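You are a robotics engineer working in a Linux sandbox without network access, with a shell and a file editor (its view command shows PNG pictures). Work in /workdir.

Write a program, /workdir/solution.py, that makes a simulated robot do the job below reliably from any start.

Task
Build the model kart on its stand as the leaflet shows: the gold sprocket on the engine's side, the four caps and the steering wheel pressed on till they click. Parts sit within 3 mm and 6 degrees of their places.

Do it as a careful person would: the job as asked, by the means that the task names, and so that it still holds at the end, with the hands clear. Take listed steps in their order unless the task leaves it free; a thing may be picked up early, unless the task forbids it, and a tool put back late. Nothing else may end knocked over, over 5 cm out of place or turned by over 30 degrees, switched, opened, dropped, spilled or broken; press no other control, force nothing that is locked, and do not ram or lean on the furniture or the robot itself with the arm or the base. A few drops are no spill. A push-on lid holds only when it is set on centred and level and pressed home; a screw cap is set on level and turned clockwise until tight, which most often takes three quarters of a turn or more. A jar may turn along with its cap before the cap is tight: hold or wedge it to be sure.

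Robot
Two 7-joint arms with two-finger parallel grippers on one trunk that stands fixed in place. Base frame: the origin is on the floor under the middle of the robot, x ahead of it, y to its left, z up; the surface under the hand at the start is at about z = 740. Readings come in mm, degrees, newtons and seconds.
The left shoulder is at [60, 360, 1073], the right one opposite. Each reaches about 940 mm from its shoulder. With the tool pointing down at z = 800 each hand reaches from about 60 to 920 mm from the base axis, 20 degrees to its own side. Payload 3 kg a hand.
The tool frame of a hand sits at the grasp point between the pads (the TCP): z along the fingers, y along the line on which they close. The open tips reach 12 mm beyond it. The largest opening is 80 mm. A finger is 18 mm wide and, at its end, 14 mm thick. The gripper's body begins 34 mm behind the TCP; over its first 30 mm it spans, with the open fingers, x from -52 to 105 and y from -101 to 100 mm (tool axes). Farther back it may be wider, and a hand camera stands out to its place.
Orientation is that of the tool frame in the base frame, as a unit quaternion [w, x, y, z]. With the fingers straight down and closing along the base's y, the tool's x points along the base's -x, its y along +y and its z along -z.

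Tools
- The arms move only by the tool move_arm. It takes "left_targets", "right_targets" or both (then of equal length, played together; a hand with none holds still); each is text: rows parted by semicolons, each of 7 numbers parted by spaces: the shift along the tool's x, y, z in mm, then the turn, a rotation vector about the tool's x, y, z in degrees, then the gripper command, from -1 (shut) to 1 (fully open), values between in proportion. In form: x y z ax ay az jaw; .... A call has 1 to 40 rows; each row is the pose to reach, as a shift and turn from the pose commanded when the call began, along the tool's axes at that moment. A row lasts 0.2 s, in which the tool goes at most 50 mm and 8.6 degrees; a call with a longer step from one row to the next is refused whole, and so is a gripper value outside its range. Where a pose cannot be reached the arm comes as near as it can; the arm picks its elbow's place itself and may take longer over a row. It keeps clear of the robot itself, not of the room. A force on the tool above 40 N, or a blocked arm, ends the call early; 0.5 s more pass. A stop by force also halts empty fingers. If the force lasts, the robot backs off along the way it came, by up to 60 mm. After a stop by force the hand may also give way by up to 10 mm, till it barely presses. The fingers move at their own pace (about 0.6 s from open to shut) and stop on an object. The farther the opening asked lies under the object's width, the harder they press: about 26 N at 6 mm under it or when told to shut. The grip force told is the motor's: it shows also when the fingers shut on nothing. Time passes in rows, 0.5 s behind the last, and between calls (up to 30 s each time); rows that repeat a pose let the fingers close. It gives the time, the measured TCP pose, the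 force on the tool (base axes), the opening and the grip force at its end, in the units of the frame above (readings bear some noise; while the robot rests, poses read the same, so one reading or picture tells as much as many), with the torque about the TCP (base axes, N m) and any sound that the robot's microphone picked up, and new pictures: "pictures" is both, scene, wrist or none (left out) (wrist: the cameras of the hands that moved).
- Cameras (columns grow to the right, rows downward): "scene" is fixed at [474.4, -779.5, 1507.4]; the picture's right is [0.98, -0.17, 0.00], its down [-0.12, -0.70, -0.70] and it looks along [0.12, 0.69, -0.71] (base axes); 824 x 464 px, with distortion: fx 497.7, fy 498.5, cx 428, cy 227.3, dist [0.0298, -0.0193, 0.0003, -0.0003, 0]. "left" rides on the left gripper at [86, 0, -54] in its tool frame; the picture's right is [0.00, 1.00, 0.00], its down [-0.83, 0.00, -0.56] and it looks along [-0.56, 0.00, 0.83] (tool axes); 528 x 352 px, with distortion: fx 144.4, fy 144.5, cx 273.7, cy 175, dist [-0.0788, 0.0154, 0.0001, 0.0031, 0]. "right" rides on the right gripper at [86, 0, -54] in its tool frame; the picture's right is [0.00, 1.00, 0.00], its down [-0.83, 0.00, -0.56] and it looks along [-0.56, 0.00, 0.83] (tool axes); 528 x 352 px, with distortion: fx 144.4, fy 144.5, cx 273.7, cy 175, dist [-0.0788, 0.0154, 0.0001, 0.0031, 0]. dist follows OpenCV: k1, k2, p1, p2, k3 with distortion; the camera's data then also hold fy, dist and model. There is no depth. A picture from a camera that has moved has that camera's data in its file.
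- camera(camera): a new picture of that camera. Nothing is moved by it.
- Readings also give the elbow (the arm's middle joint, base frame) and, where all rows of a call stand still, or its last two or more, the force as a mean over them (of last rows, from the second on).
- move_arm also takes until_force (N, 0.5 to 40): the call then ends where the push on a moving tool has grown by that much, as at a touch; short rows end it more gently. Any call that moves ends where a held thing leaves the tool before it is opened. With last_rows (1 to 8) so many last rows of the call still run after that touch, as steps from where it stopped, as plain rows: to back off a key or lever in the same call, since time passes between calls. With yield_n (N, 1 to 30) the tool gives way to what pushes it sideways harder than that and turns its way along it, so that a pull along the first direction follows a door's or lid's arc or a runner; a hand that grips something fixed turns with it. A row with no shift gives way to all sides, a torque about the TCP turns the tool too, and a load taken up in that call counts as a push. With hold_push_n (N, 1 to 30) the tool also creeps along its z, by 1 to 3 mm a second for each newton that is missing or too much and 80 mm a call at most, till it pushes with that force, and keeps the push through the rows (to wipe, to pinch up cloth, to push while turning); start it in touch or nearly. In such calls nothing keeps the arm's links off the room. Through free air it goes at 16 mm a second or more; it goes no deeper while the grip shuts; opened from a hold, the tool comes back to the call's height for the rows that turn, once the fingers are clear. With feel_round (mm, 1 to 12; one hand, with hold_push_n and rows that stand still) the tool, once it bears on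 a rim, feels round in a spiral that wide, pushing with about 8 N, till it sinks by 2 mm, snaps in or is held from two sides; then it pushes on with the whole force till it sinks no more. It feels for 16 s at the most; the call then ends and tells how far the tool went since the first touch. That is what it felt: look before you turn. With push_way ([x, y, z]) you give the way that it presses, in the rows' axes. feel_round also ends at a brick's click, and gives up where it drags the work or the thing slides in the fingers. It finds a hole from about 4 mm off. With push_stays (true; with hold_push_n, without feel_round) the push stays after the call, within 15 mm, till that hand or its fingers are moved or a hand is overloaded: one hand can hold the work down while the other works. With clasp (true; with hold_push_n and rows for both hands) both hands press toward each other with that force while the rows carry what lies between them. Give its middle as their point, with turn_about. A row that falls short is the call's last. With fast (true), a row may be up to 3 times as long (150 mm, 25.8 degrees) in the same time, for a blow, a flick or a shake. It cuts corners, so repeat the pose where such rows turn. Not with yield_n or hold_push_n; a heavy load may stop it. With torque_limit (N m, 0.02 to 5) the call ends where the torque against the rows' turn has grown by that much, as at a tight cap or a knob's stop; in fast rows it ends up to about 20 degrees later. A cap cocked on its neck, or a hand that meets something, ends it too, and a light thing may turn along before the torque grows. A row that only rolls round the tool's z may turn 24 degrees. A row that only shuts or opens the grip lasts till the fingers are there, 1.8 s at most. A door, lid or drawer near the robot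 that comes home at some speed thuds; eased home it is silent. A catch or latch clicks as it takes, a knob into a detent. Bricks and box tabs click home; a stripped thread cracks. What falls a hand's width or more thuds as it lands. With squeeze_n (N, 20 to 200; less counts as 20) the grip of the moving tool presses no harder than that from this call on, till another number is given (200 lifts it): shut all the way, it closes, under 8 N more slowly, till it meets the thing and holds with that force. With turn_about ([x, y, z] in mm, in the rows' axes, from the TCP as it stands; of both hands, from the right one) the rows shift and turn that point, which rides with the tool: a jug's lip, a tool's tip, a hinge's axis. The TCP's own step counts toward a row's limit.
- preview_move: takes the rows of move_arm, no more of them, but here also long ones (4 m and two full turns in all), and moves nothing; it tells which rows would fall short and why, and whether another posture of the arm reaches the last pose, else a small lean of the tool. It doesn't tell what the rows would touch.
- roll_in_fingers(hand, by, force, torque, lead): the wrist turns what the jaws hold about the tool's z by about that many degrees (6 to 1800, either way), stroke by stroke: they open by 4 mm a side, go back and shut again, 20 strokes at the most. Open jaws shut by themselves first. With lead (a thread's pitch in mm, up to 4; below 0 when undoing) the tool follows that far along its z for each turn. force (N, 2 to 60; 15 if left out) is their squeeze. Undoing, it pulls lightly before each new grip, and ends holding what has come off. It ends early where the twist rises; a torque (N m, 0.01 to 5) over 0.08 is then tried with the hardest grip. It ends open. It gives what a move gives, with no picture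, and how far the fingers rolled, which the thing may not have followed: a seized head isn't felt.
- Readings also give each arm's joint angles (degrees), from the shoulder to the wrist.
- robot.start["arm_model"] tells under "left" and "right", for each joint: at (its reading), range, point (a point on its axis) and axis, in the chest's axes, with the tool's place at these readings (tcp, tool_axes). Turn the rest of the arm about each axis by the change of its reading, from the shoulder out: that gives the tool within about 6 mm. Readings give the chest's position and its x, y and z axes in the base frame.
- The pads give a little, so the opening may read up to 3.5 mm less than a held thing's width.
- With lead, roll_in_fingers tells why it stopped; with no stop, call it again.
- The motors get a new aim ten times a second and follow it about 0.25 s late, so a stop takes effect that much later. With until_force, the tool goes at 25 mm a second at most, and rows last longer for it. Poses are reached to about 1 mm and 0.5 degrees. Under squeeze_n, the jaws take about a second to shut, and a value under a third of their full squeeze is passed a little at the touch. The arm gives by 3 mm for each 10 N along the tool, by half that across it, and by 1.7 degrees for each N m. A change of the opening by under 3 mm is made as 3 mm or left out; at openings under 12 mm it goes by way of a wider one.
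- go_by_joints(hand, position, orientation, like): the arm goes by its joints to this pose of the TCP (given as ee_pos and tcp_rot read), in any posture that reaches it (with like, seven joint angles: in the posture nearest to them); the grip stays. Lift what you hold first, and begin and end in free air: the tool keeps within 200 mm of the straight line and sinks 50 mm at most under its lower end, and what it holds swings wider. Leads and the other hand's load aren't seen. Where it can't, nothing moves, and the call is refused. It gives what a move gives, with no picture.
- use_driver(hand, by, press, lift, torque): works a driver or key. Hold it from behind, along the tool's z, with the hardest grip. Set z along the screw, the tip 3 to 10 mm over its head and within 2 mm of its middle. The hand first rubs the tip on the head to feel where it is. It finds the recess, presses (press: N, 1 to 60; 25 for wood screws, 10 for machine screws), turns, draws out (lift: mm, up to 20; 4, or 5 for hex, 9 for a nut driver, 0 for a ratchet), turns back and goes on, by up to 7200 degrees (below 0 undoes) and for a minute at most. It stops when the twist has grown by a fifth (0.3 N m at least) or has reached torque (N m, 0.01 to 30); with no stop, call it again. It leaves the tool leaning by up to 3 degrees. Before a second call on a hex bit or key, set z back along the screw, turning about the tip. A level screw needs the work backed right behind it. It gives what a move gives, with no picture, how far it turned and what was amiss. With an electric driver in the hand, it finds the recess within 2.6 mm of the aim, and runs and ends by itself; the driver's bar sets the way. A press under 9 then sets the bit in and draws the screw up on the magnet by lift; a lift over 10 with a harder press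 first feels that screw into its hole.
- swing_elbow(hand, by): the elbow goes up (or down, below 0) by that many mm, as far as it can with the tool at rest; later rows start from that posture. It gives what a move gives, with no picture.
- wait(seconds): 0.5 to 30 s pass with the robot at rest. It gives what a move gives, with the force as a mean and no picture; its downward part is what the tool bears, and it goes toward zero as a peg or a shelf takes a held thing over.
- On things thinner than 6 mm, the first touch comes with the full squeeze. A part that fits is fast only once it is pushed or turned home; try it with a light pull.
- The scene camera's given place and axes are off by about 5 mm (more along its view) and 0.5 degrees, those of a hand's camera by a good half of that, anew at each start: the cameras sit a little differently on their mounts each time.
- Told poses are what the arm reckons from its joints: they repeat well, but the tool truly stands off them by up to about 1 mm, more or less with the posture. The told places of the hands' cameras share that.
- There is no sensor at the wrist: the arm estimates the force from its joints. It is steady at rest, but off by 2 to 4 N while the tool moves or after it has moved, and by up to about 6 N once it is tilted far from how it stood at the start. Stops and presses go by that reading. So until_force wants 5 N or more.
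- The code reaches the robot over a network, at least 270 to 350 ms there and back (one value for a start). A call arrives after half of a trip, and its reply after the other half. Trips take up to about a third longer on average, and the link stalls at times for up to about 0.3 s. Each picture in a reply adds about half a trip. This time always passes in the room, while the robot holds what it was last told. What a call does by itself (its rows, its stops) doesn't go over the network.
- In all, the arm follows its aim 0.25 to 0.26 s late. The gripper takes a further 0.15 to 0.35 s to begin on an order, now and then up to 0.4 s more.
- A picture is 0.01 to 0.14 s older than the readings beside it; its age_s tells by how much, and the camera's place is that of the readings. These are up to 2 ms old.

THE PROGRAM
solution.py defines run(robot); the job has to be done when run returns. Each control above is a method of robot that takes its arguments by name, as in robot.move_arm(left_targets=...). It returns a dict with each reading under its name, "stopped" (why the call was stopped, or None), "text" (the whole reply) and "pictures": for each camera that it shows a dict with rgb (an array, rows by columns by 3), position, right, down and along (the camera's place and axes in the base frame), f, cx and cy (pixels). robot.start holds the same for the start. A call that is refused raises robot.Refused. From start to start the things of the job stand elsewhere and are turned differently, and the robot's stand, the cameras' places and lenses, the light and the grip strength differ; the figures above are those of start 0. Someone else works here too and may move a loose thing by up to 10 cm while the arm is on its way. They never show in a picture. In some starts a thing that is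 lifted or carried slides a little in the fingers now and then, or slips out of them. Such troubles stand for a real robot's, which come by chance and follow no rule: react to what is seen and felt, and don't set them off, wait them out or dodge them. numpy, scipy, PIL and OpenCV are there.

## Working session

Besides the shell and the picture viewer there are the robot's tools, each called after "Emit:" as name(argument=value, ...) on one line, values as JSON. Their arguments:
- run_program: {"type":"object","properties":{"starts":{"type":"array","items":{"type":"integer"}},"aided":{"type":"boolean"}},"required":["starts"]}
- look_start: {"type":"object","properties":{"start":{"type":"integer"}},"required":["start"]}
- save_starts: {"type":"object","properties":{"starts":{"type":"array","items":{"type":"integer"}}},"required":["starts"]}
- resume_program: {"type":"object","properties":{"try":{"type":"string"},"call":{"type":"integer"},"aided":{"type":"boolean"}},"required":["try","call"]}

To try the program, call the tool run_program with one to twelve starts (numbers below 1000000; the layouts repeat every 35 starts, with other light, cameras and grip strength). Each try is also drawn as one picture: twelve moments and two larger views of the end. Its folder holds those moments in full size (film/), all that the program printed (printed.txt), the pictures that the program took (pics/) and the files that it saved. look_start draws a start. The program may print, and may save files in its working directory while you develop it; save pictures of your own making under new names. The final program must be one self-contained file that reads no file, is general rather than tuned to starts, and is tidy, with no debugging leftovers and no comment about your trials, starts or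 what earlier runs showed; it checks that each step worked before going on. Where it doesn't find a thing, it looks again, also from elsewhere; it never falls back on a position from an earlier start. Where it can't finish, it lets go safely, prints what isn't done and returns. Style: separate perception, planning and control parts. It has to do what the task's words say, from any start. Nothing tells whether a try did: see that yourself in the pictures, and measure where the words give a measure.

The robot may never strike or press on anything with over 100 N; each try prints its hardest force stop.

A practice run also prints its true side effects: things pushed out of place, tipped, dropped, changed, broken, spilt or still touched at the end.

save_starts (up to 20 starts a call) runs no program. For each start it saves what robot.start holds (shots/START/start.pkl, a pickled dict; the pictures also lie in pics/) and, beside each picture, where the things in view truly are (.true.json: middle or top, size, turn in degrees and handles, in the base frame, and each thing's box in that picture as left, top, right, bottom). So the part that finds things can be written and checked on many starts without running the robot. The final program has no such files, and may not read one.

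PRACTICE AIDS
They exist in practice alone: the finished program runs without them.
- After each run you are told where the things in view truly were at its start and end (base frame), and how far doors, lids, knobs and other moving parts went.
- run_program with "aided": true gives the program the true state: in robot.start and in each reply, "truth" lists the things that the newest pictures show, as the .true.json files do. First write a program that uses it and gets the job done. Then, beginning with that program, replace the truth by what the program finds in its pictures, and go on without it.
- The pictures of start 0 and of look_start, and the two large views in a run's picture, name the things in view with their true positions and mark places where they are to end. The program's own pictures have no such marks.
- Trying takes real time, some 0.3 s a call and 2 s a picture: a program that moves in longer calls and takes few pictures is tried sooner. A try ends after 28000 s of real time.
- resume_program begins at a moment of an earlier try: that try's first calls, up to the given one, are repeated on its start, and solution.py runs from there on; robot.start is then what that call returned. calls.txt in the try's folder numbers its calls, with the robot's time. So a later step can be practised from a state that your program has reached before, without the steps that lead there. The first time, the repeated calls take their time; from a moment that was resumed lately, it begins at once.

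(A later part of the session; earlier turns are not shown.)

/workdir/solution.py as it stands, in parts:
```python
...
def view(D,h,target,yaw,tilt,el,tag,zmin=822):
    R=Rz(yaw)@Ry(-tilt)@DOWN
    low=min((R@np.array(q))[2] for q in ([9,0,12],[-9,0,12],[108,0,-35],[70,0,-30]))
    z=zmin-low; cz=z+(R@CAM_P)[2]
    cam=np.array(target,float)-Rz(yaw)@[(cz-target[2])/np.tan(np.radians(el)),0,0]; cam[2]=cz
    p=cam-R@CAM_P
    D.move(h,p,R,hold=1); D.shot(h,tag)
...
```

View /workdir/v/p3.png

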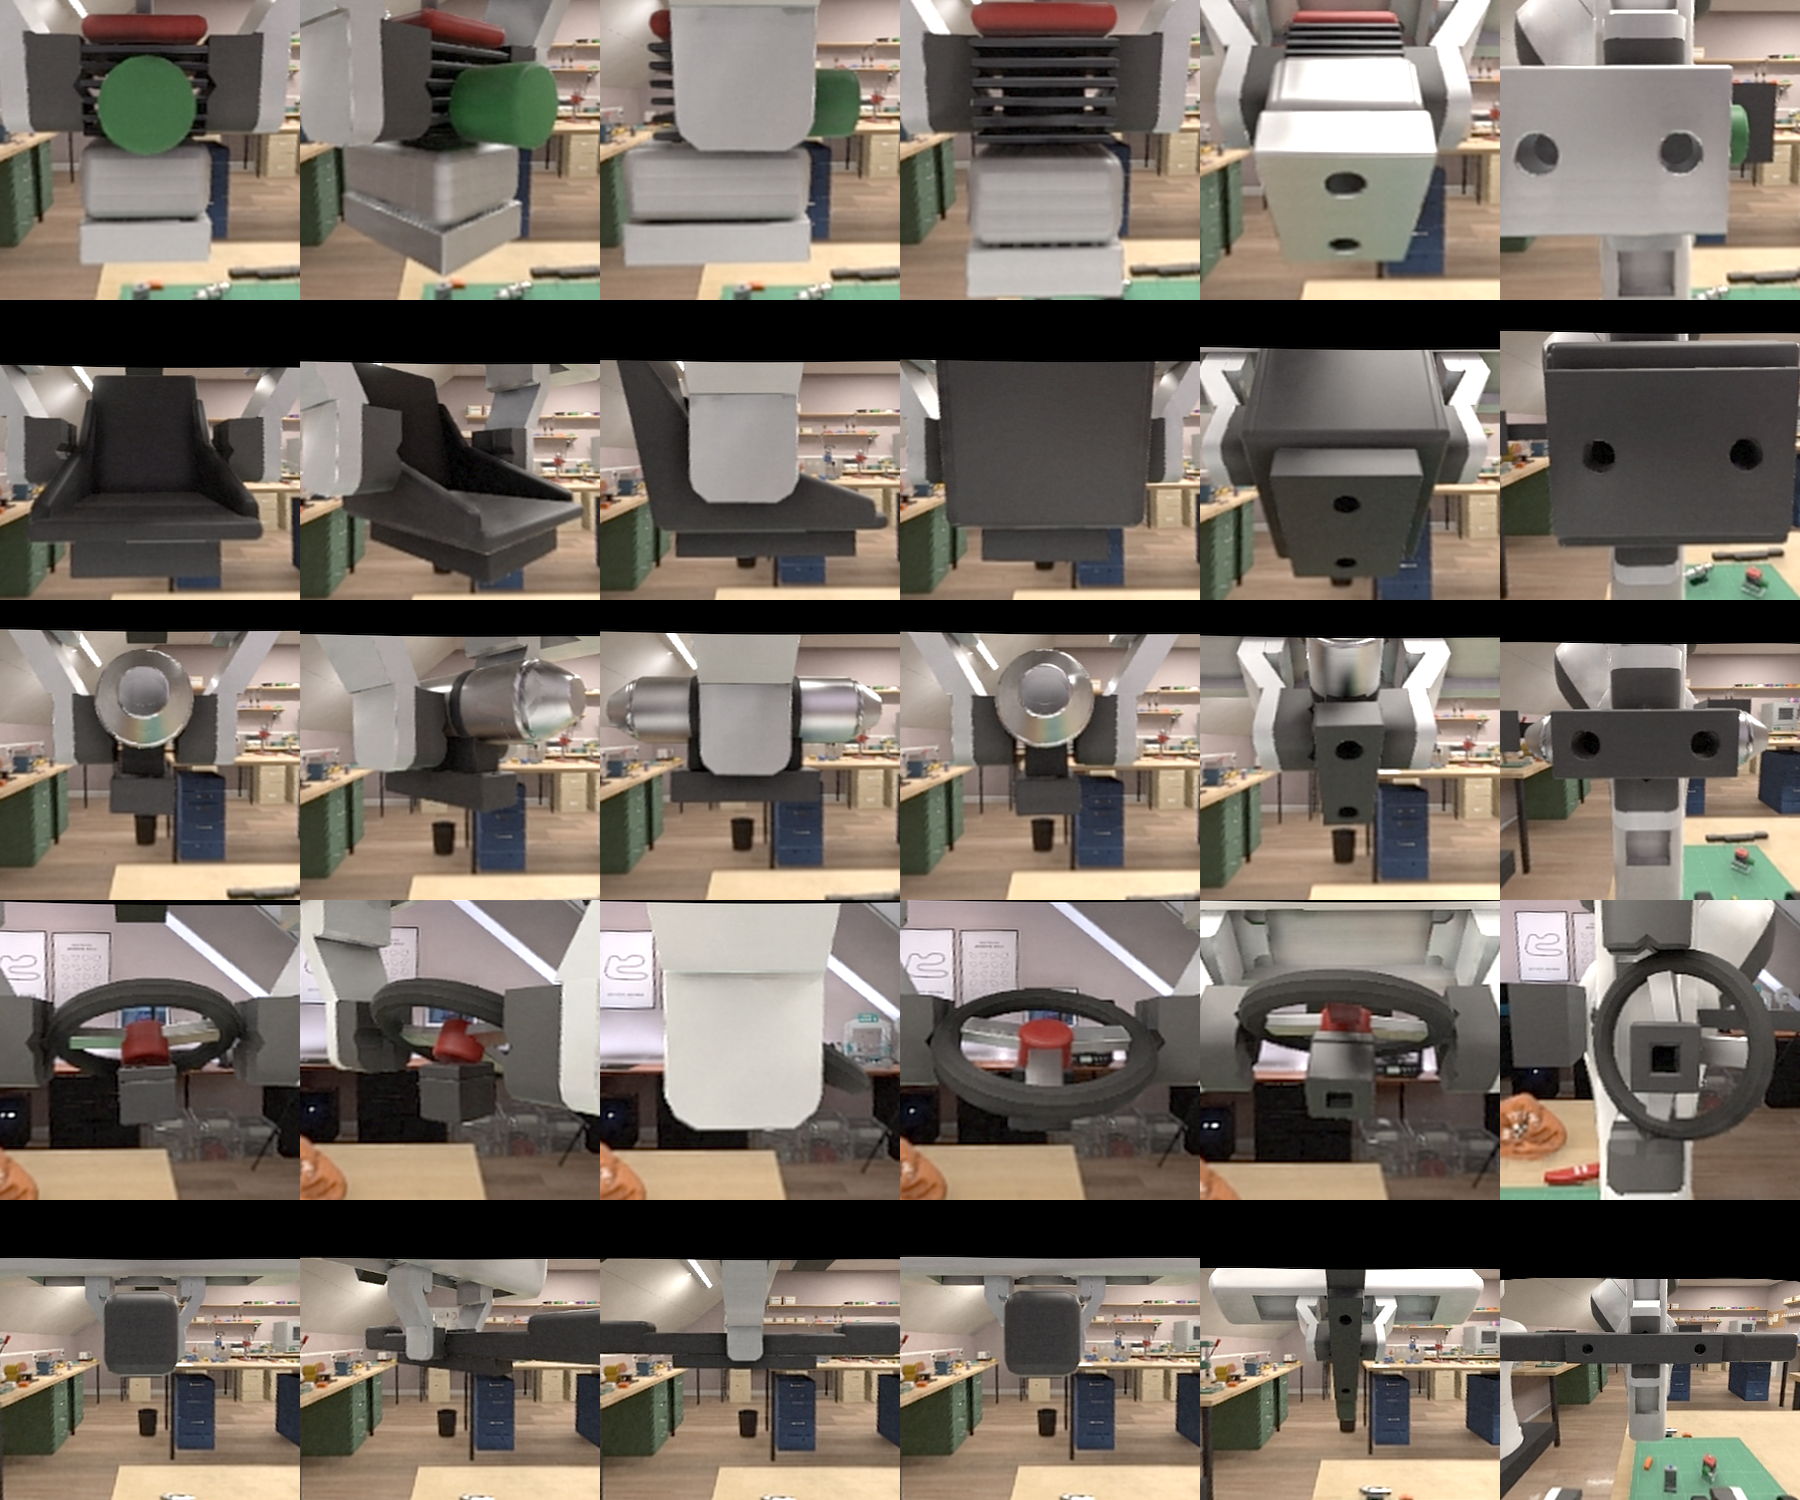

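View /workdir/v/p2.png

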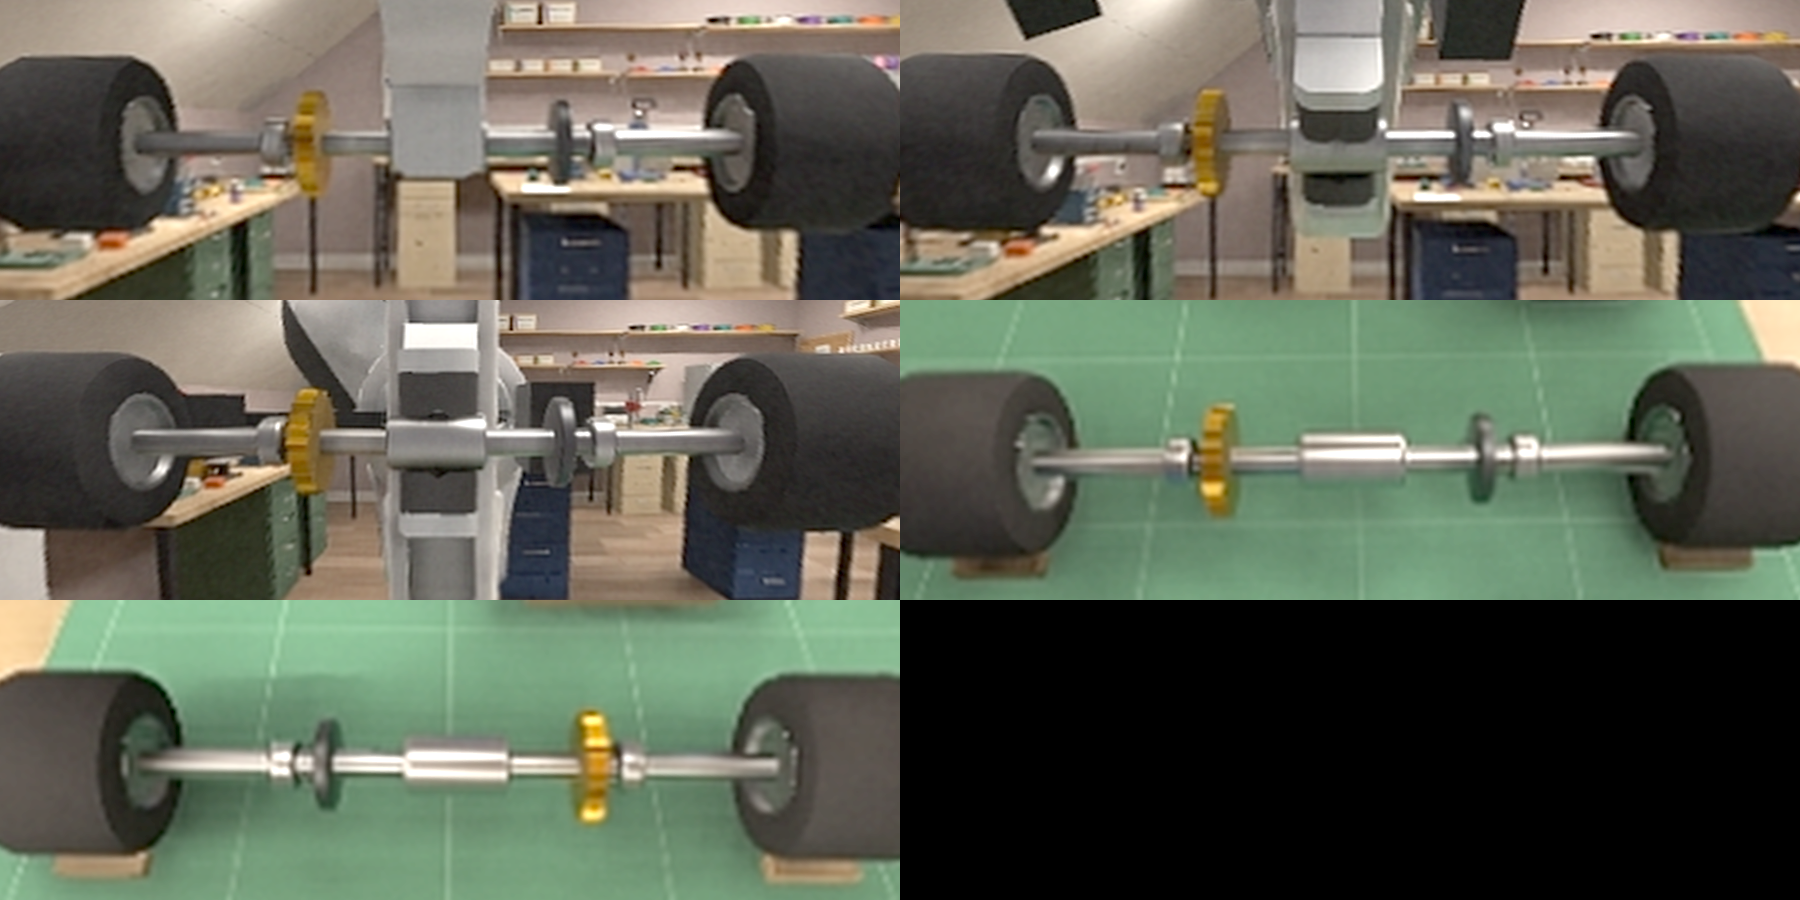

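```bash
cd /workdir
mkdir -p src; cat > src/10_geometry.py <<'EOF'
"""Builds the model kart on its stand with two arms and their hand cameras.

Parts of this file: geometry, the kit (shapes and places), perception, planning, control.
Lengths are in mm, angles in degrees and poses are 4 x 4 matrices.
"""
import itertools

import cv2
import numpy as np
from scipy import ndimage
from scipy.spatial import ConvexHull, cKDTree
from scipy.spatial.transform import Rotation

# ======================================================================================
# Geometry
# ======================================================================================

UP = np.array([0.0, 0.0, 1.0])


def unit(v):
    v = np.asarray(v, float)
    return v / np.maximum(np.linalg.norm(v, axis=-1, keepdims=True), 1e-12)


def dot(a, b):
    return np.einsum("...i,...i->...", a, b)


def frame(origin=(0, 0, 0), axes=None):
    pose = np.eye(4)
    pose[:3, 3] = origin
    if axes is not None:
        pose[:3, :3] = axes
    return pose


def shift(x=0.0, y=0.0, z=0.0):
    return frame((x, y, z))


def turn(x=0.0, y=0.0, z=0.0):
    """The pose turned by a rotation vector."""
    return frame(axes=Rotation.from_rotvec([x, y, z], degrees=True).as_matrix())


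def inverse(pose):
    return frame(-pose[:3, 3] @ pose[:3, :3], pose[:3, :3].T)


def carry(pose, points):
    return np.asarray(points, float) @ pose[:3, :3].T + pose[:3, 3]


def rotvec(pose):
    return Rotation.from_matrix(pose[..., :3, :3]).as_rotvec(degrees=True)


def tilt_of(pose):
    return np.degrees(np.arccos(np.clip(pose[..., 2, 2], -1, 1)))


def nudged(pose, step, pivot):
    """The pose shifted by step[:3] and turned by step[3:] about the pivot."""
    return shift(*(pivot + step[:3])) @ turn(*step[3:]) @ shift(*-pivot) @ pose


def gap_between(a, b, point=(0, 0, 0)):
    """Distance at a body point, and angle, between two poses of the body."""
    return (float(np.linalg.norm(carry(a, point) - carry(b, point))),
            float(np.linalg.norm(rotvec(inverse(a) @ b))))


def blend(a, b, share):
    axes = (turn(*(share * rotvec(b @ inverse(a)))) @ a)[:3, :3]
    return frame(a[:3, 3] + share * (b[:3, 3] - a[:3, 3]), axes)


class Piece:
    """A convex solid: the hull of its core points, swollen by a rounding radius."""

    def __init__(self, colour, core, rounding=0.0):
        self.colour, self.core, self.rounding = colour, np.array(core, float), rounding

    def moved(self, pose):
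        return Piece(self.colour, carry(pose, self.core), self.rounding)


def span(extent):
    return (-extent, extent) if np.isscalar(extent) else extent


def box(colour, x, y, z, rounding=0.0):
    """A block; each extent is a half width or a pair of bounds."""
    sides = [(low + rounding, high - rounding) for low, high in map(span, (x, y, z))]
    return Piece(colour, list(itertools.product(*sides)), rounding)


def rod(colour, axis, profile, at=(0, 0, 0), sides=24):
    """A solid turned about an axis; the profile lists (place along the axis, radius)."""
    angles = (np.arange(sides) + 0.5) * 2 * np.pi / sides
    rings = np.vstack([np.c_[np.full(sides, place), radius * np.cos(angles), radius * np.sin(angles)]
                       for place, radius in profile])
    return Piece(colour, np.roll(rings, "xyz".index(axis), axis=1) + at)


def prism(colour, axis, extent, outline, rounding=0.0):
    """An outline in the other two axes, drawn out along an axis."""
    low, high = span(extent)
    layers = [np.insert(np.array(outline, float), "xyz".index(axis), place, axis=1)
              for place in (low + rounding, high - rounding)]
    return Piece(colour, np.vstack(layers), rounding)


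def mirrored(axis, *pieces):
    flip = np.diag([-1.0 if name == axis else 1.0 for name in "xyzw"])
    return [*pieces, *(piece.moved(flip) for piece in pieces)]


class Shape:
    """A rigid body of convex pieces, with what is needed to draw it and to keep clear of it."""

    def __init__(self, pieces, edge_step=1.0, skin_step=2.0):
        self.pieces = pieces
        self.colours = np.array([piece.colour for piece in pieces])
        planes, edges, skin = [], [], []
        for number, piece in enumerate(pieces):
            hull = ConvexHull(piece.core)
            creases = self._creases(hull)
            planes.append(self._planes(piece, hull, creases))
            edges += [self._edge_samples(piece, number, crease, edge_step) for crease in creases]
            skin.append(self._skin_samples(piece, number, hull, creases, skin_step))
        self.planes = np.vstack(planes).astype(np.float32)
        self.first_plane = np.cumsum([0] + [len(block) for block in planes[:-1]])
        self.edges = np.vstack(edges)
        skin = np.vstack(skin)
        skin = skin[self.distance(skin[:, :3] + 0.3 * skin[:, 3:6]) > 0.05]
        self.skin, self.skin_normal, self.skin_area = skin[:, :3], skin[:, 3:6], skin[:, 6]
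        self.skin_colour = self.colours[skin[:, 7].astype(int)]
        self.low = np.min([piece.core.min(0) - piece.rounding for piece in pieces], axis=0)
        self.high = np.max([piece.core.max(0) + piece.rounding for piece in pieces], axis=0)
        self.centre = (self.low + self.high) / 2
        self.radius = float(np.linalg.norm(self.skin - self.centre, axis=1).max())
        around = unit([v for v in itertools.product((-1, 0, 1), repeat=3) if any(v)])
        corners = np.vstack([(piece.core[:, None] + piece.rounding * around).reshape(-1, 3) for piece in pieces])
        self.corners = corners[ConvexHull(corners).vertices]

    @staticmethod
    def _creases(hull):
        normals = hull.equations[:, :3]
        return [(*np.delete(hull.simplices[face], k), normals[face], normals[other])
                for face in range(len(normals)) for k, other in enumerate(hull.neighbors[face])
                if face < other and normals[face] @ normals[other] < 0.9999]

    @staticmethod
    def _planes(piece, hull, creases):
        normals = list(hull.equations[:, :3])
        if piece.rounding:
            normals += [unit(one + other) for _, _, one, other in creases]
        normals = unit(np.unique(np.round(normals, 4) + 0.0, axis=0))
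        return np.c_[normals, -(piece.core @ normals.T).max(0) - piece.rounding]

    @staticmethod
    def _edge_samples(piece, number, crease, step):
        """Rows of: point, direction, the normals of both faces, rounding, piece, length."""
        a, b = piece.core[crease[0]], piece.core[crease[1]]
        length = np.linalg.norm(b - a)
        count = max(1, round(length / step))
        points = a + ((np.arange(count) + 0.5) / count)[:, None] * (b - a)
        rest = np.r_[(b - a) / length, crease[2], crease[3], piece.rounding, number, length / count]
        return np.c_[points, np.tile(rest, (count, 1))]

    @staticmethod
    def _skin_samples(piece, number, hull, creases, step):
        """Rows of: point, normal, area, piece; evenly strewn over the surface."""
        normals, corners = hull.equations[:, :3], piece.core[hull.simplices]
        if piece.rounding:
            swollen = [corners + piece.rounding * normals[:, None]]
            swollen += [piece.core[[a, b]] + piece.rounding * unit(one + other) for a, b, one, other in creases]
            points = np.vstack([block.reshape(-1, 3) for block in swollen])
            hull = ConvexHull(points)
            normals, corners = hull.equations[:, :3], points[hull.simplices]
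        areas = np.linalg.norm(np.cross(corners[:, 1] - corners[:, 0], corners[:, 2] - corners[:, 0]), axis=1) / 2
        count = max(12, round(areas.sum() / step ** 2))
        ticks = (np.arange(count) + 0.5) / count * areas.sum()
        face = np.minimum(np.searchsorted(np.cumsum(areas), ticks), len(areas) - 1)
        u = np.sqrt(np.clip((np.cumsum(areas)[face] - ticks) / np.maximum(areas[face], 1e-9), 0, 1))[:, None]
        v = (np.arange(count) * 0.618034 % 1)[:, None]
        points = (1 - u) * corners[face, 0] + u * (1 - v) * corners[face, 1] + u * v * corners[face, 2]
        return np.c_[points, normals[face], np.full(count, areas.sum() / count), np.full(count, number)]

    def distance(self, points):
        """Roughly the signed distance of points from the body; never too large."""
        points = np.asarray(points, np.float32)
        out = np.empty(len(points), np.float32)
        for start in range(0, len(points), 2000):
            heights = points[start:start + 2000] @ self.planes[:, :3].T + self.planes[:, 3]
            out[start:start + 2000] = np.maximum.reduceat(heights, self.first_plane, axis=1).min(1)
        return out

    def cast(self, eye, rays):
        """Depth and colour of the first hit of unit rays from the eye (infinite depth for none)."""
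        depth, colour = np.full(len(rays), np.inf), np.full(len(rays), -1)
        near = np.flatnonzero(np.linalg.norm(np.cross(rays, self.centre - eye), axis=1) < self.radius + 2)
        heights = (self.planes[:, :3] @ eye + self.planes[:, 3]).astype(np.float32)
        for start in range(0, len(near), 1000):
            rows = near[start:start + 1000]
            slopes = rays[rows].astype(np.float32) @ self.planes[:, :3].T
            slopes[np.abs(slopes) < 1e-7] = 1e-7
            reach = -heights / slopes
            enter = np.maximum.reduceat(np.where(slopes < 0, reach, 0), self.first_plane, axis=1)
            leave = np.minimum.reduceat(np.where(slopes > 0, reach, np.inf), self.first_plane, axis=1)
            enter[enter >= leave] = np.inf
            depth[rows] = enter.min(1)
            colour[rows] = np.where(np.isfinite(depth[rows]), self.colours[enter.argmin(1)], -1)
        return depth, colour

    def contours(self, eye):
        """The rims of all pieces as seen from the eye: edge rows, points and outward directions."""
        sight = eye - self.edges[:, :3]
        rows = np.flatnonzero(dot(sight, self.edges[:, 6:9]) * dot(sight, self.edges[:, 9:12]) < 0)
        edges = self.edges[rows]
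        outward = unit(np.cross(edges[:, 3:6], sight[rows]))
        outward *= np.sign(dot(outward, edges[:, 6:9] + edges[:, 9:12]))[:, None]
        return rows, edges[:, :3] + edges[:, 12:13] * outward, outward


EOF
cat > src/20_kit.py <<'EOF'
# ======================================================================================
# The kit: shapes of the parts and of the chassis, and where each part belongs
# Each part has the kart's axes (x ahead, y left, z up) and its origin under its sockets.
# ======================================================================================

MAT, WOOD, BLACK, GREY, STEEL, WHITE, RED, ORANGE, YELLOW, GOLD, BLUE, PURPLE, GREEN = range(13)


def rear_axle():
    return [rod(STEEL, "y", [(-66, 3.5), (66, 3.5)], sides=16),
            rod(STEEL, "y", [(-11, 6), (11, 6)], sides=16),
            rod(GOLD, "y", [(-30, 12), (-26.5, 12)]),
            rod(BLACK, "y", [(27, 10), (29.5, 10)]),
            *mirrored("y", rod(STEEL, "y", [(34, 5.2), (38.5, 5.2)], sides=16),
                      rod(BLACK, "y", [(66, 16), (68, 19), (74, 20), (86, 20), (92, 19), (94, 16)], sides=32),
                      rod(STEEL, "y", [(65.7, 11), (94.3, 11)]))]


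def axle_cap():
    return [box(ORANGE, 15, 6, (0, 7)),
            prism(ORANGE, "y", 6, [(-14, 8), (14, 8), (-14, 9), (14, 9), (-7, 12), (7, 12)], 1)]


def front_wheel():
    return [box(GREY, 7, 7, (0, 14)),
            box(BLACK, 3.3, 3.3, (-0.1, 14.1)),
            rod(STEEL, "y", [(7, 2.5), (15, 2.5)], (0, 0, 7), sides=12),
            rod(BLACK, "y", [(15, 15), (16.5, 17.2), (21, 18), (28, 18), (32.5, 17.2), (34, 15)], (0, 0, 7), sides=32),
            rod(STEEL, "y", [(14.7, 11), (34.3, 11)], (0, 0, 7))]


def kingpin_cap():
    return [rod(YELLOW, "z", [(0, 7.5), (10.3, 7.5), (12, 6)])]


def seat():
    return [box(BLACK, 22, 15, (0, 7)),
            box(BLACK, (-26, 28), 21, (7, 11), 1.5),
            prism(BLACK, "y", 21, [(-25, 9), (-22, 9), (-32.5, 56.5), (-34.5, 56)], 1.5),
            *mirrored("y", prism(BLACK, "y", (19.5, 22.5), [(-25, 8), (25, 8), (25, 13), (-12, 25), (-27, 25)], 1),
                      prism(BLACK, "y", (19.5, 22.5), [(-25, 8), (-12, 8), (-12, 25), (-27, 45), (-31, 45)], 1))]


def radiator():
    return [box(GREY, 8, 13, (0, 7)),
            box(GREY, 5, 13, (7, 47), 1),
            rod(BLUE, "z", [(47, 3.2), (50, 3.2)], sides=16)]


def engine():
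    return [box(STEEL, 17, 12, (0, 7)),
            box(STEEL, 17, 12, (7, 19), 2),
            box(BLACK, (-9, 13), 11.5, (19, 37)),
            box(RED, (-9, 13), 11, (37, 41), 1.5),
            rod(GREEN, "x", [(13, 6.5), (27, 6.5)], (0, 0, 27)),
            rod(WHITE, "z", [(41, 1.6), (45, 1.6)], (2, 0, 0), sides=12)]


def fuel_tank():
    return [box(WHITE, 13, 12, (0, 8)),
            box(WHITE, 13, 12, (8, 28), 2.5),
            rod(BLACK, "z", [(28, 4), (32, 4)], sides=16)]


def silencer():
    return [box(BLACK, 6, 20, (0, 7)),
            box(BLACK, 4, 15, (7, 16)),
            rod(STEEL, "y", [(-36, 4), (-29, 8.6), (29, 8.6), (36, 4)], (0, 0, 24)),
            *mirrored("y", rod(BLACK, "y", [(11.5, 9), (14.5, 9)], (0, 0, 24)))]


def steering_column():
    return [box(GREY, 14, 9, (0, 7)),
            box(GREY, (-9, 1), 5, (7, 43), 1),
            box(GREY, (-10, 2), 6, (42, 45)),
            box(STEEL, (-6.4, -1.6), 2.4, (45, 53)),
            prism(PURPLE, "y", 5, [(8, 8), (12, 8), (3, 41), (-1, 41)], 1)]


def steering_wheel():
    face = shift(-2, 0, 16) @ turn(y=-25)
    arc = rod(BLACK, "y", [(-3.1, 2.4), (3.1, 2.4)], (19.3, 0, 0), sides=10)
    spoke = box(STEEL, (4.5, 17.5), 3, (-0.7, 0.7))
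    return [box(BLACK, 6, 6, (0, 11)),
            rod(RED, "z", [(-3, 4.6), (2, 4.6)], sides=16).moved(face),
            *(arc.moved(face @ turn(z=angle)) for angle in range(0, 360, 18)),
            *(spoke.moved(face @ turn(z=angle)) for angle in (-80, 80, 180))]


def nose_cone():
    return [box(RED, 9, 32, (0, 7)),
            prism(RED, "z", (7, 23), [(-7, 63), (-7, -63), (4, 63), (4, -63), (20, 32), (20, -32)], 3),
            *mirrored("y", box(WHITE, (-4, 17), (3.5, 9), (23, 23.1)))]


def number_panel():
    return [box(RED, 14, 12, (0, 7)),
            prism(RED, "y", 14, [(-9, 9), (15, 9), (15, 11), (-13, 52), (-16, 52)], 2),
            prism(YELLOW, "y", 11.5, [(11.9, 19.2), (11.4, 18.9), (-4.6, 43.4), (-5.1, 43.1)])]


def rear_bumper():
    return [box(BLACK, 7, 36, (0, 7)),
            box(BLACK, 8, 92, (7, 21), 2.5),
            *mirrored("y", box(BLACK, 9, (56, 92), (7, 28), 3))]


def side_pod():
    return [box(RED, 42, 9, (0, 7)),
            prism(RED, "z", (7, 23), [(-48, -7), (48, -7), (-48, 6), (48, 6), (-36, 14), (36, 14)], 3),
            box(WHITE, 36, (1, 7), (23, 23.1))]


EOF
cat > src/30_views.py <<'EOF'
# ======================================================================================
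# Perception: pictures
# ======================================================================================

CAMERA_IN_TOOL = frame((86, 0, -54)) @ turn(y=-34.2) @ turn(z=90)
LAST_CLEAR_ROW = 272


class View:
    """One picture of a hand camera, with the place that it was taken from."""

    def __init__(self, picture, hand, opening):
        self.hand, self.opening = hand, opening
        self.rgb = np.asarray(picture["rgb"])
        self.focal = np.array([picture["f"], picture.get("fy", picture["f"])])
        self.middle = np.array([picture["cx"], picture["cy"]])
        self.dist = np.array(picture.get("dist", np.zeros(5)), float)
        axes = np.c_[picture["right"], picture["down"], picture["along"]]
        self.told = frame(picture["position"], Rotation.from_matrix(axes).as_matrix())
        self.pose = self.told
        self.tool = self.told @ inverse(CAMERA_IN_TOOL)
        self.smooth = cv2.GaussianBlur(self.rgb.astype(np.float32), (0, 0), 0.6)

    @property
    def eye(self):
        return self.pose[:3, 3]

    def project(self, points):
        """Pixels of points; those behind the camera come out far off the picture."""
        local = (points - self.eye) @ self.pose[:3, :3]
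        depth = np.maximum(local[..., 2], 1e-2)
        x, y = np.clip(local[..., 0] / depth, -4, 4), np.clip(local[..., 1] / depth, -4, 4)
        k1, k2, p1, p2, k3 = self.dist
        r2 = x * x + y * y
        gain = 1 + r2 * (k1 + r2 * (k2 + r2 * k3))
        bent = np.stack([x * gain + 2 * p1 * x * y + p2 * (r2 + 2 * x * x),
                         y * gain + 2 * p2 * x * y + p1 * (r2 + 2 * y * y)], axis=-1)
        return bent * self.focal + self.middle

    def rays(self, pixels):
        lens = np.array([[self.focal[0], 0, self.middle[0]], [0, self.focal[1], self.middle[1]], [0, 0, 1]])
        flat = cv2.undistortPointsIter(np.asarray(pixels, float).reshape(-1, 1, 2), lens, self.dist,
                                       None, None, (3, 30, 1e-6)).reshape(-1, 2)
        return unit(np.c_[flat, np.ones(len(flat))]) @ self.pose[:3, :3].T

    def holds(self, pixels, margin=3):
        return ((pixels[..., 0] > margin) & (pixels[..., 0] < self.rgb.shape[1] - 1 - margin)
                & (pixels[..., 1] > margin) & (pixels[..., 1] < LAST_CLEAR_ROW))


def sample(image, pixels):
    """Bilinear samples of an image at a two-dimensional array of pixels."""
    pixels = pixels.astype(np.float32)
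    return cv2.remap(image, pixels[..., 0], pixels[..., 1], cv2.INTER_LINEAR, borderMode=cv2.BORDER_REPLICATE)


def first_hit(bodies, eye, rays):
    """Depth and colour of what rays meet first among (shape, pose) bodies."""
    depth, colour = np.full(len(rays), np.inf), np.full(len(rays), -1)
    for shape, pose in bodies:
        new_depth, new_colour = shape.cast(carry(inverse(pose), eye), rays @ pose[:3, :3])
        colour = np.where(new_depth < depth, new_colour, colour)
        depth = np.minimum(depth, new_depth)
    return depth, colour


class Outline:
    """The points at which a body should show an edge in a view."""

    def __init__(self, view, shape, pose, others=(), most=500):
        rows, points, outward = shape.contours(carry(inverse(pose), view.eye))
        points, outward = carry(pose, points), outward @ pose[:3, :3].T
        keep = np.flatnonzero(view.holds(view.project(points)))
        stride = len(keep) // most + 1
        keep = keep[::stride]
        rows, points, outward = rows[keep], points[keep], outward[keep]
        away = np.linalg.norm(points - view.eye, axis=1)
        beside = points + outward * (0.7 * away / view.focal[0])[:, None]
        depth, behind = first_hit([(shape, pose), *others], view.eye, unit(beside - view.eye))
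        inside = shape.colours[shape.edges[rows, 13].astype(int)]
        seen = (depth > away - 1.5) & (behind != inside)
        self.rows, self.points, self.outward = rows[seen], points[seen], outward[seen]
        self.inside, self.behind = inside[seen], behind[seen]
        self.pixels = view.project(self.points)
        along = view.project(self.points + 0.1 * shape.edges[self.rows, 3:6] @ pose[:3, :3].T) - self.pixels
        across = view.project(self.points + 0.1 * self.outward) - self.pixels
        normals = unit(np.c_[-along[:, 1], along[:, 0]])
        self.normals = normals * np.sign(dot(normals, across))[:, None]
        self.scale = np.maximum(dot(self.normals, across) / 0.1, 1e-3)
        self.length = np.linalg.norm(along, axis=1) / 0.1 * shape.edges[self.rows, 14] * stride


EOF
cat > build.sh <<'EOF'
#!/bin/bash
cd /workdir; cat src/*.py > kart.py
EOF
chmod +x build.sh; ./build.sh; python3 -c "
import time; from kart import *; from devlib import *
for f in (rear_axle,axle_cap,front_wheel,kingpin_cap,seat,radiator,engine,fuel_tank,silencer,steering_column,steering_wheel,nose_cone,number_panel,rear_bumper,side_pod):
    t=time.time(); s=Shape(f()); print(f.__name__,np.round(s.high-s.low,1),len(s.planes),len(s.edges),len(s.skin),len(s.corners),round(time.time()-t,2))
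S=pickle.load(open('runs/006_start27/shots.pkl','rb'))
L=[np.linalg.inv(frame(*c['tcp']))@View(c,c['cam'],80).told for c in S]
print(np.round(np.mean(L[:60],0),4)); print(np.round(np.mean(L[80:],0),4)); print(CAMERA_IN_TOOL.round(4)); print(np.std(L,0).round(4))
"

```

```text
rear_axle [ 39.8 188.6  39.8] 500 8384 3970 240 0.07
axle_cap [30. 12. 13.] 32 376 414 52 0.0
front_wheel [35.8 41.3 35.8] 214 2400 1281 188 0.03
kingpin_cap [14.9 14.9 12. ] 50 432 217 72 0.01
seat [64. 45. 58.] 130 1956 3606 86 0.01
radiator [16. 26. 50.] 42 556 1064 52 0.01
engine [44. 24. 45.] 88 1404 1548 80 0.01
fuel_tank [26. 24. 32.] 42 580 930 52 0.01
silencer [17.8 72.  32.9] 138 2680 1456 112 0.02
steering_column [28. 18. 53.] 54 776 1023 20 0.01
steering_wheel [39.7 43.4 26.5] 282 2124 884 164 0.04
nose_cone [ 33.  132.   23.1] 44 1204 2911 78 0.01
number_panel [35. 28. 54.] 34 814 1646 54 0.01
rear_bumper [ 18. 184.  28.] 60 1624 3187 72 0.01
side_pod [102.   27.   23.1] 38 1256 2319 70 0.01
[[ 4.00000e-04 -8.27000e-01 -5.62200e-01  8.61725e+01]
 [ 1.00000e+00  2.00000e-04  3.00000e-04 -6.50000e-02]
 [-1.00000e-04 -5.62200e-01  8.27000e-01 -5.44015e+01]
 [ 0.00000e+00  0.00000e+00  0.00000e+00  1.00000e+00]]
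[[-1.00000e-04 -8.27000e-01 -5.62300e-01  8.59120e+01]
 [ 1.00000e+00  1.00000e-04 -3.00000e-04  2.20000e-02]
 [ 3.00000e-04 -5.62300e-01  8.27000e-01 -5.49846e+01]
 [ 0.00000e+00  0.00000e+00  0.00000e+00  1.00000e+00]]
[[  0.      -0.8271  -0.5621  86.    ]
 [  1.       0.       0.       0.    ]
 [  0.      -0.5621   0.8271 -54.    ]
 [  0.       0.       0.       1.    ]]
[[1.500e-03 5.000e-04 8.000e-04 6.152e-01]
 [0.000e+00 1.300e-03 1.200e-03 6.599e-01]
 [1.000e-03 8.000e-04 5.000e-04 3.465e-01]
 [0.000e+00 0.000e+00 0.000e+00 0.000e+00]]
```

```bash
cd /workdir && ls -la && cat build.sh && wc -l src/*.py devlib.py
```

```text
total 80
drwxr-xr-x  9 agent agent  4096 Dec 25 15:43 .
drwxr-xr-x 22 root  root   4096 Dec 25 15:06 ..
drwxr-xr-x  2 agent agent  4096 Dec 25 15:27 __pycache__
-rwxr-xr-x  1 agent agent    48 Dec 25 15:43 build.sh
-rw-r--r--  1 agent agent  4238 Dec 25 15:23 devlib.py
-rw-r--r--  1 agent agent 19255 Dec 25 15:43 kart.py
-rw-r--r--  1 agent agent  1308 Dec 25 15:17 mosaic.py
drwxr-xr-x  2 agent agent  4096 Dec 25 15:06 pics
drwxr-xr-x 11 agent agent  4096 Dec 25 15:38 runs
drwxr-xr-x 37 agent agent  4096 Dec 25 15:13 shots
-rw-r--r--  1 agent agent  4057 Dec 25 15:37 solution.py
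drwxr-xr-x  2 agent agent  4096 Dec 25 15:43 src
drwxr-xr-x  3 agent agent  4096 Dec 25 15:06 start0
drwxr-xr-x  2 agent agent  4096 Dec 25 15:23 v
#!/bin/bash
cd /workdir; cat src/*.py > kart.py
  227 src/10_geometry.py
  113 src/20_kit.py
   92 src/30_views.py
   72 devlib.py
  504 total
```

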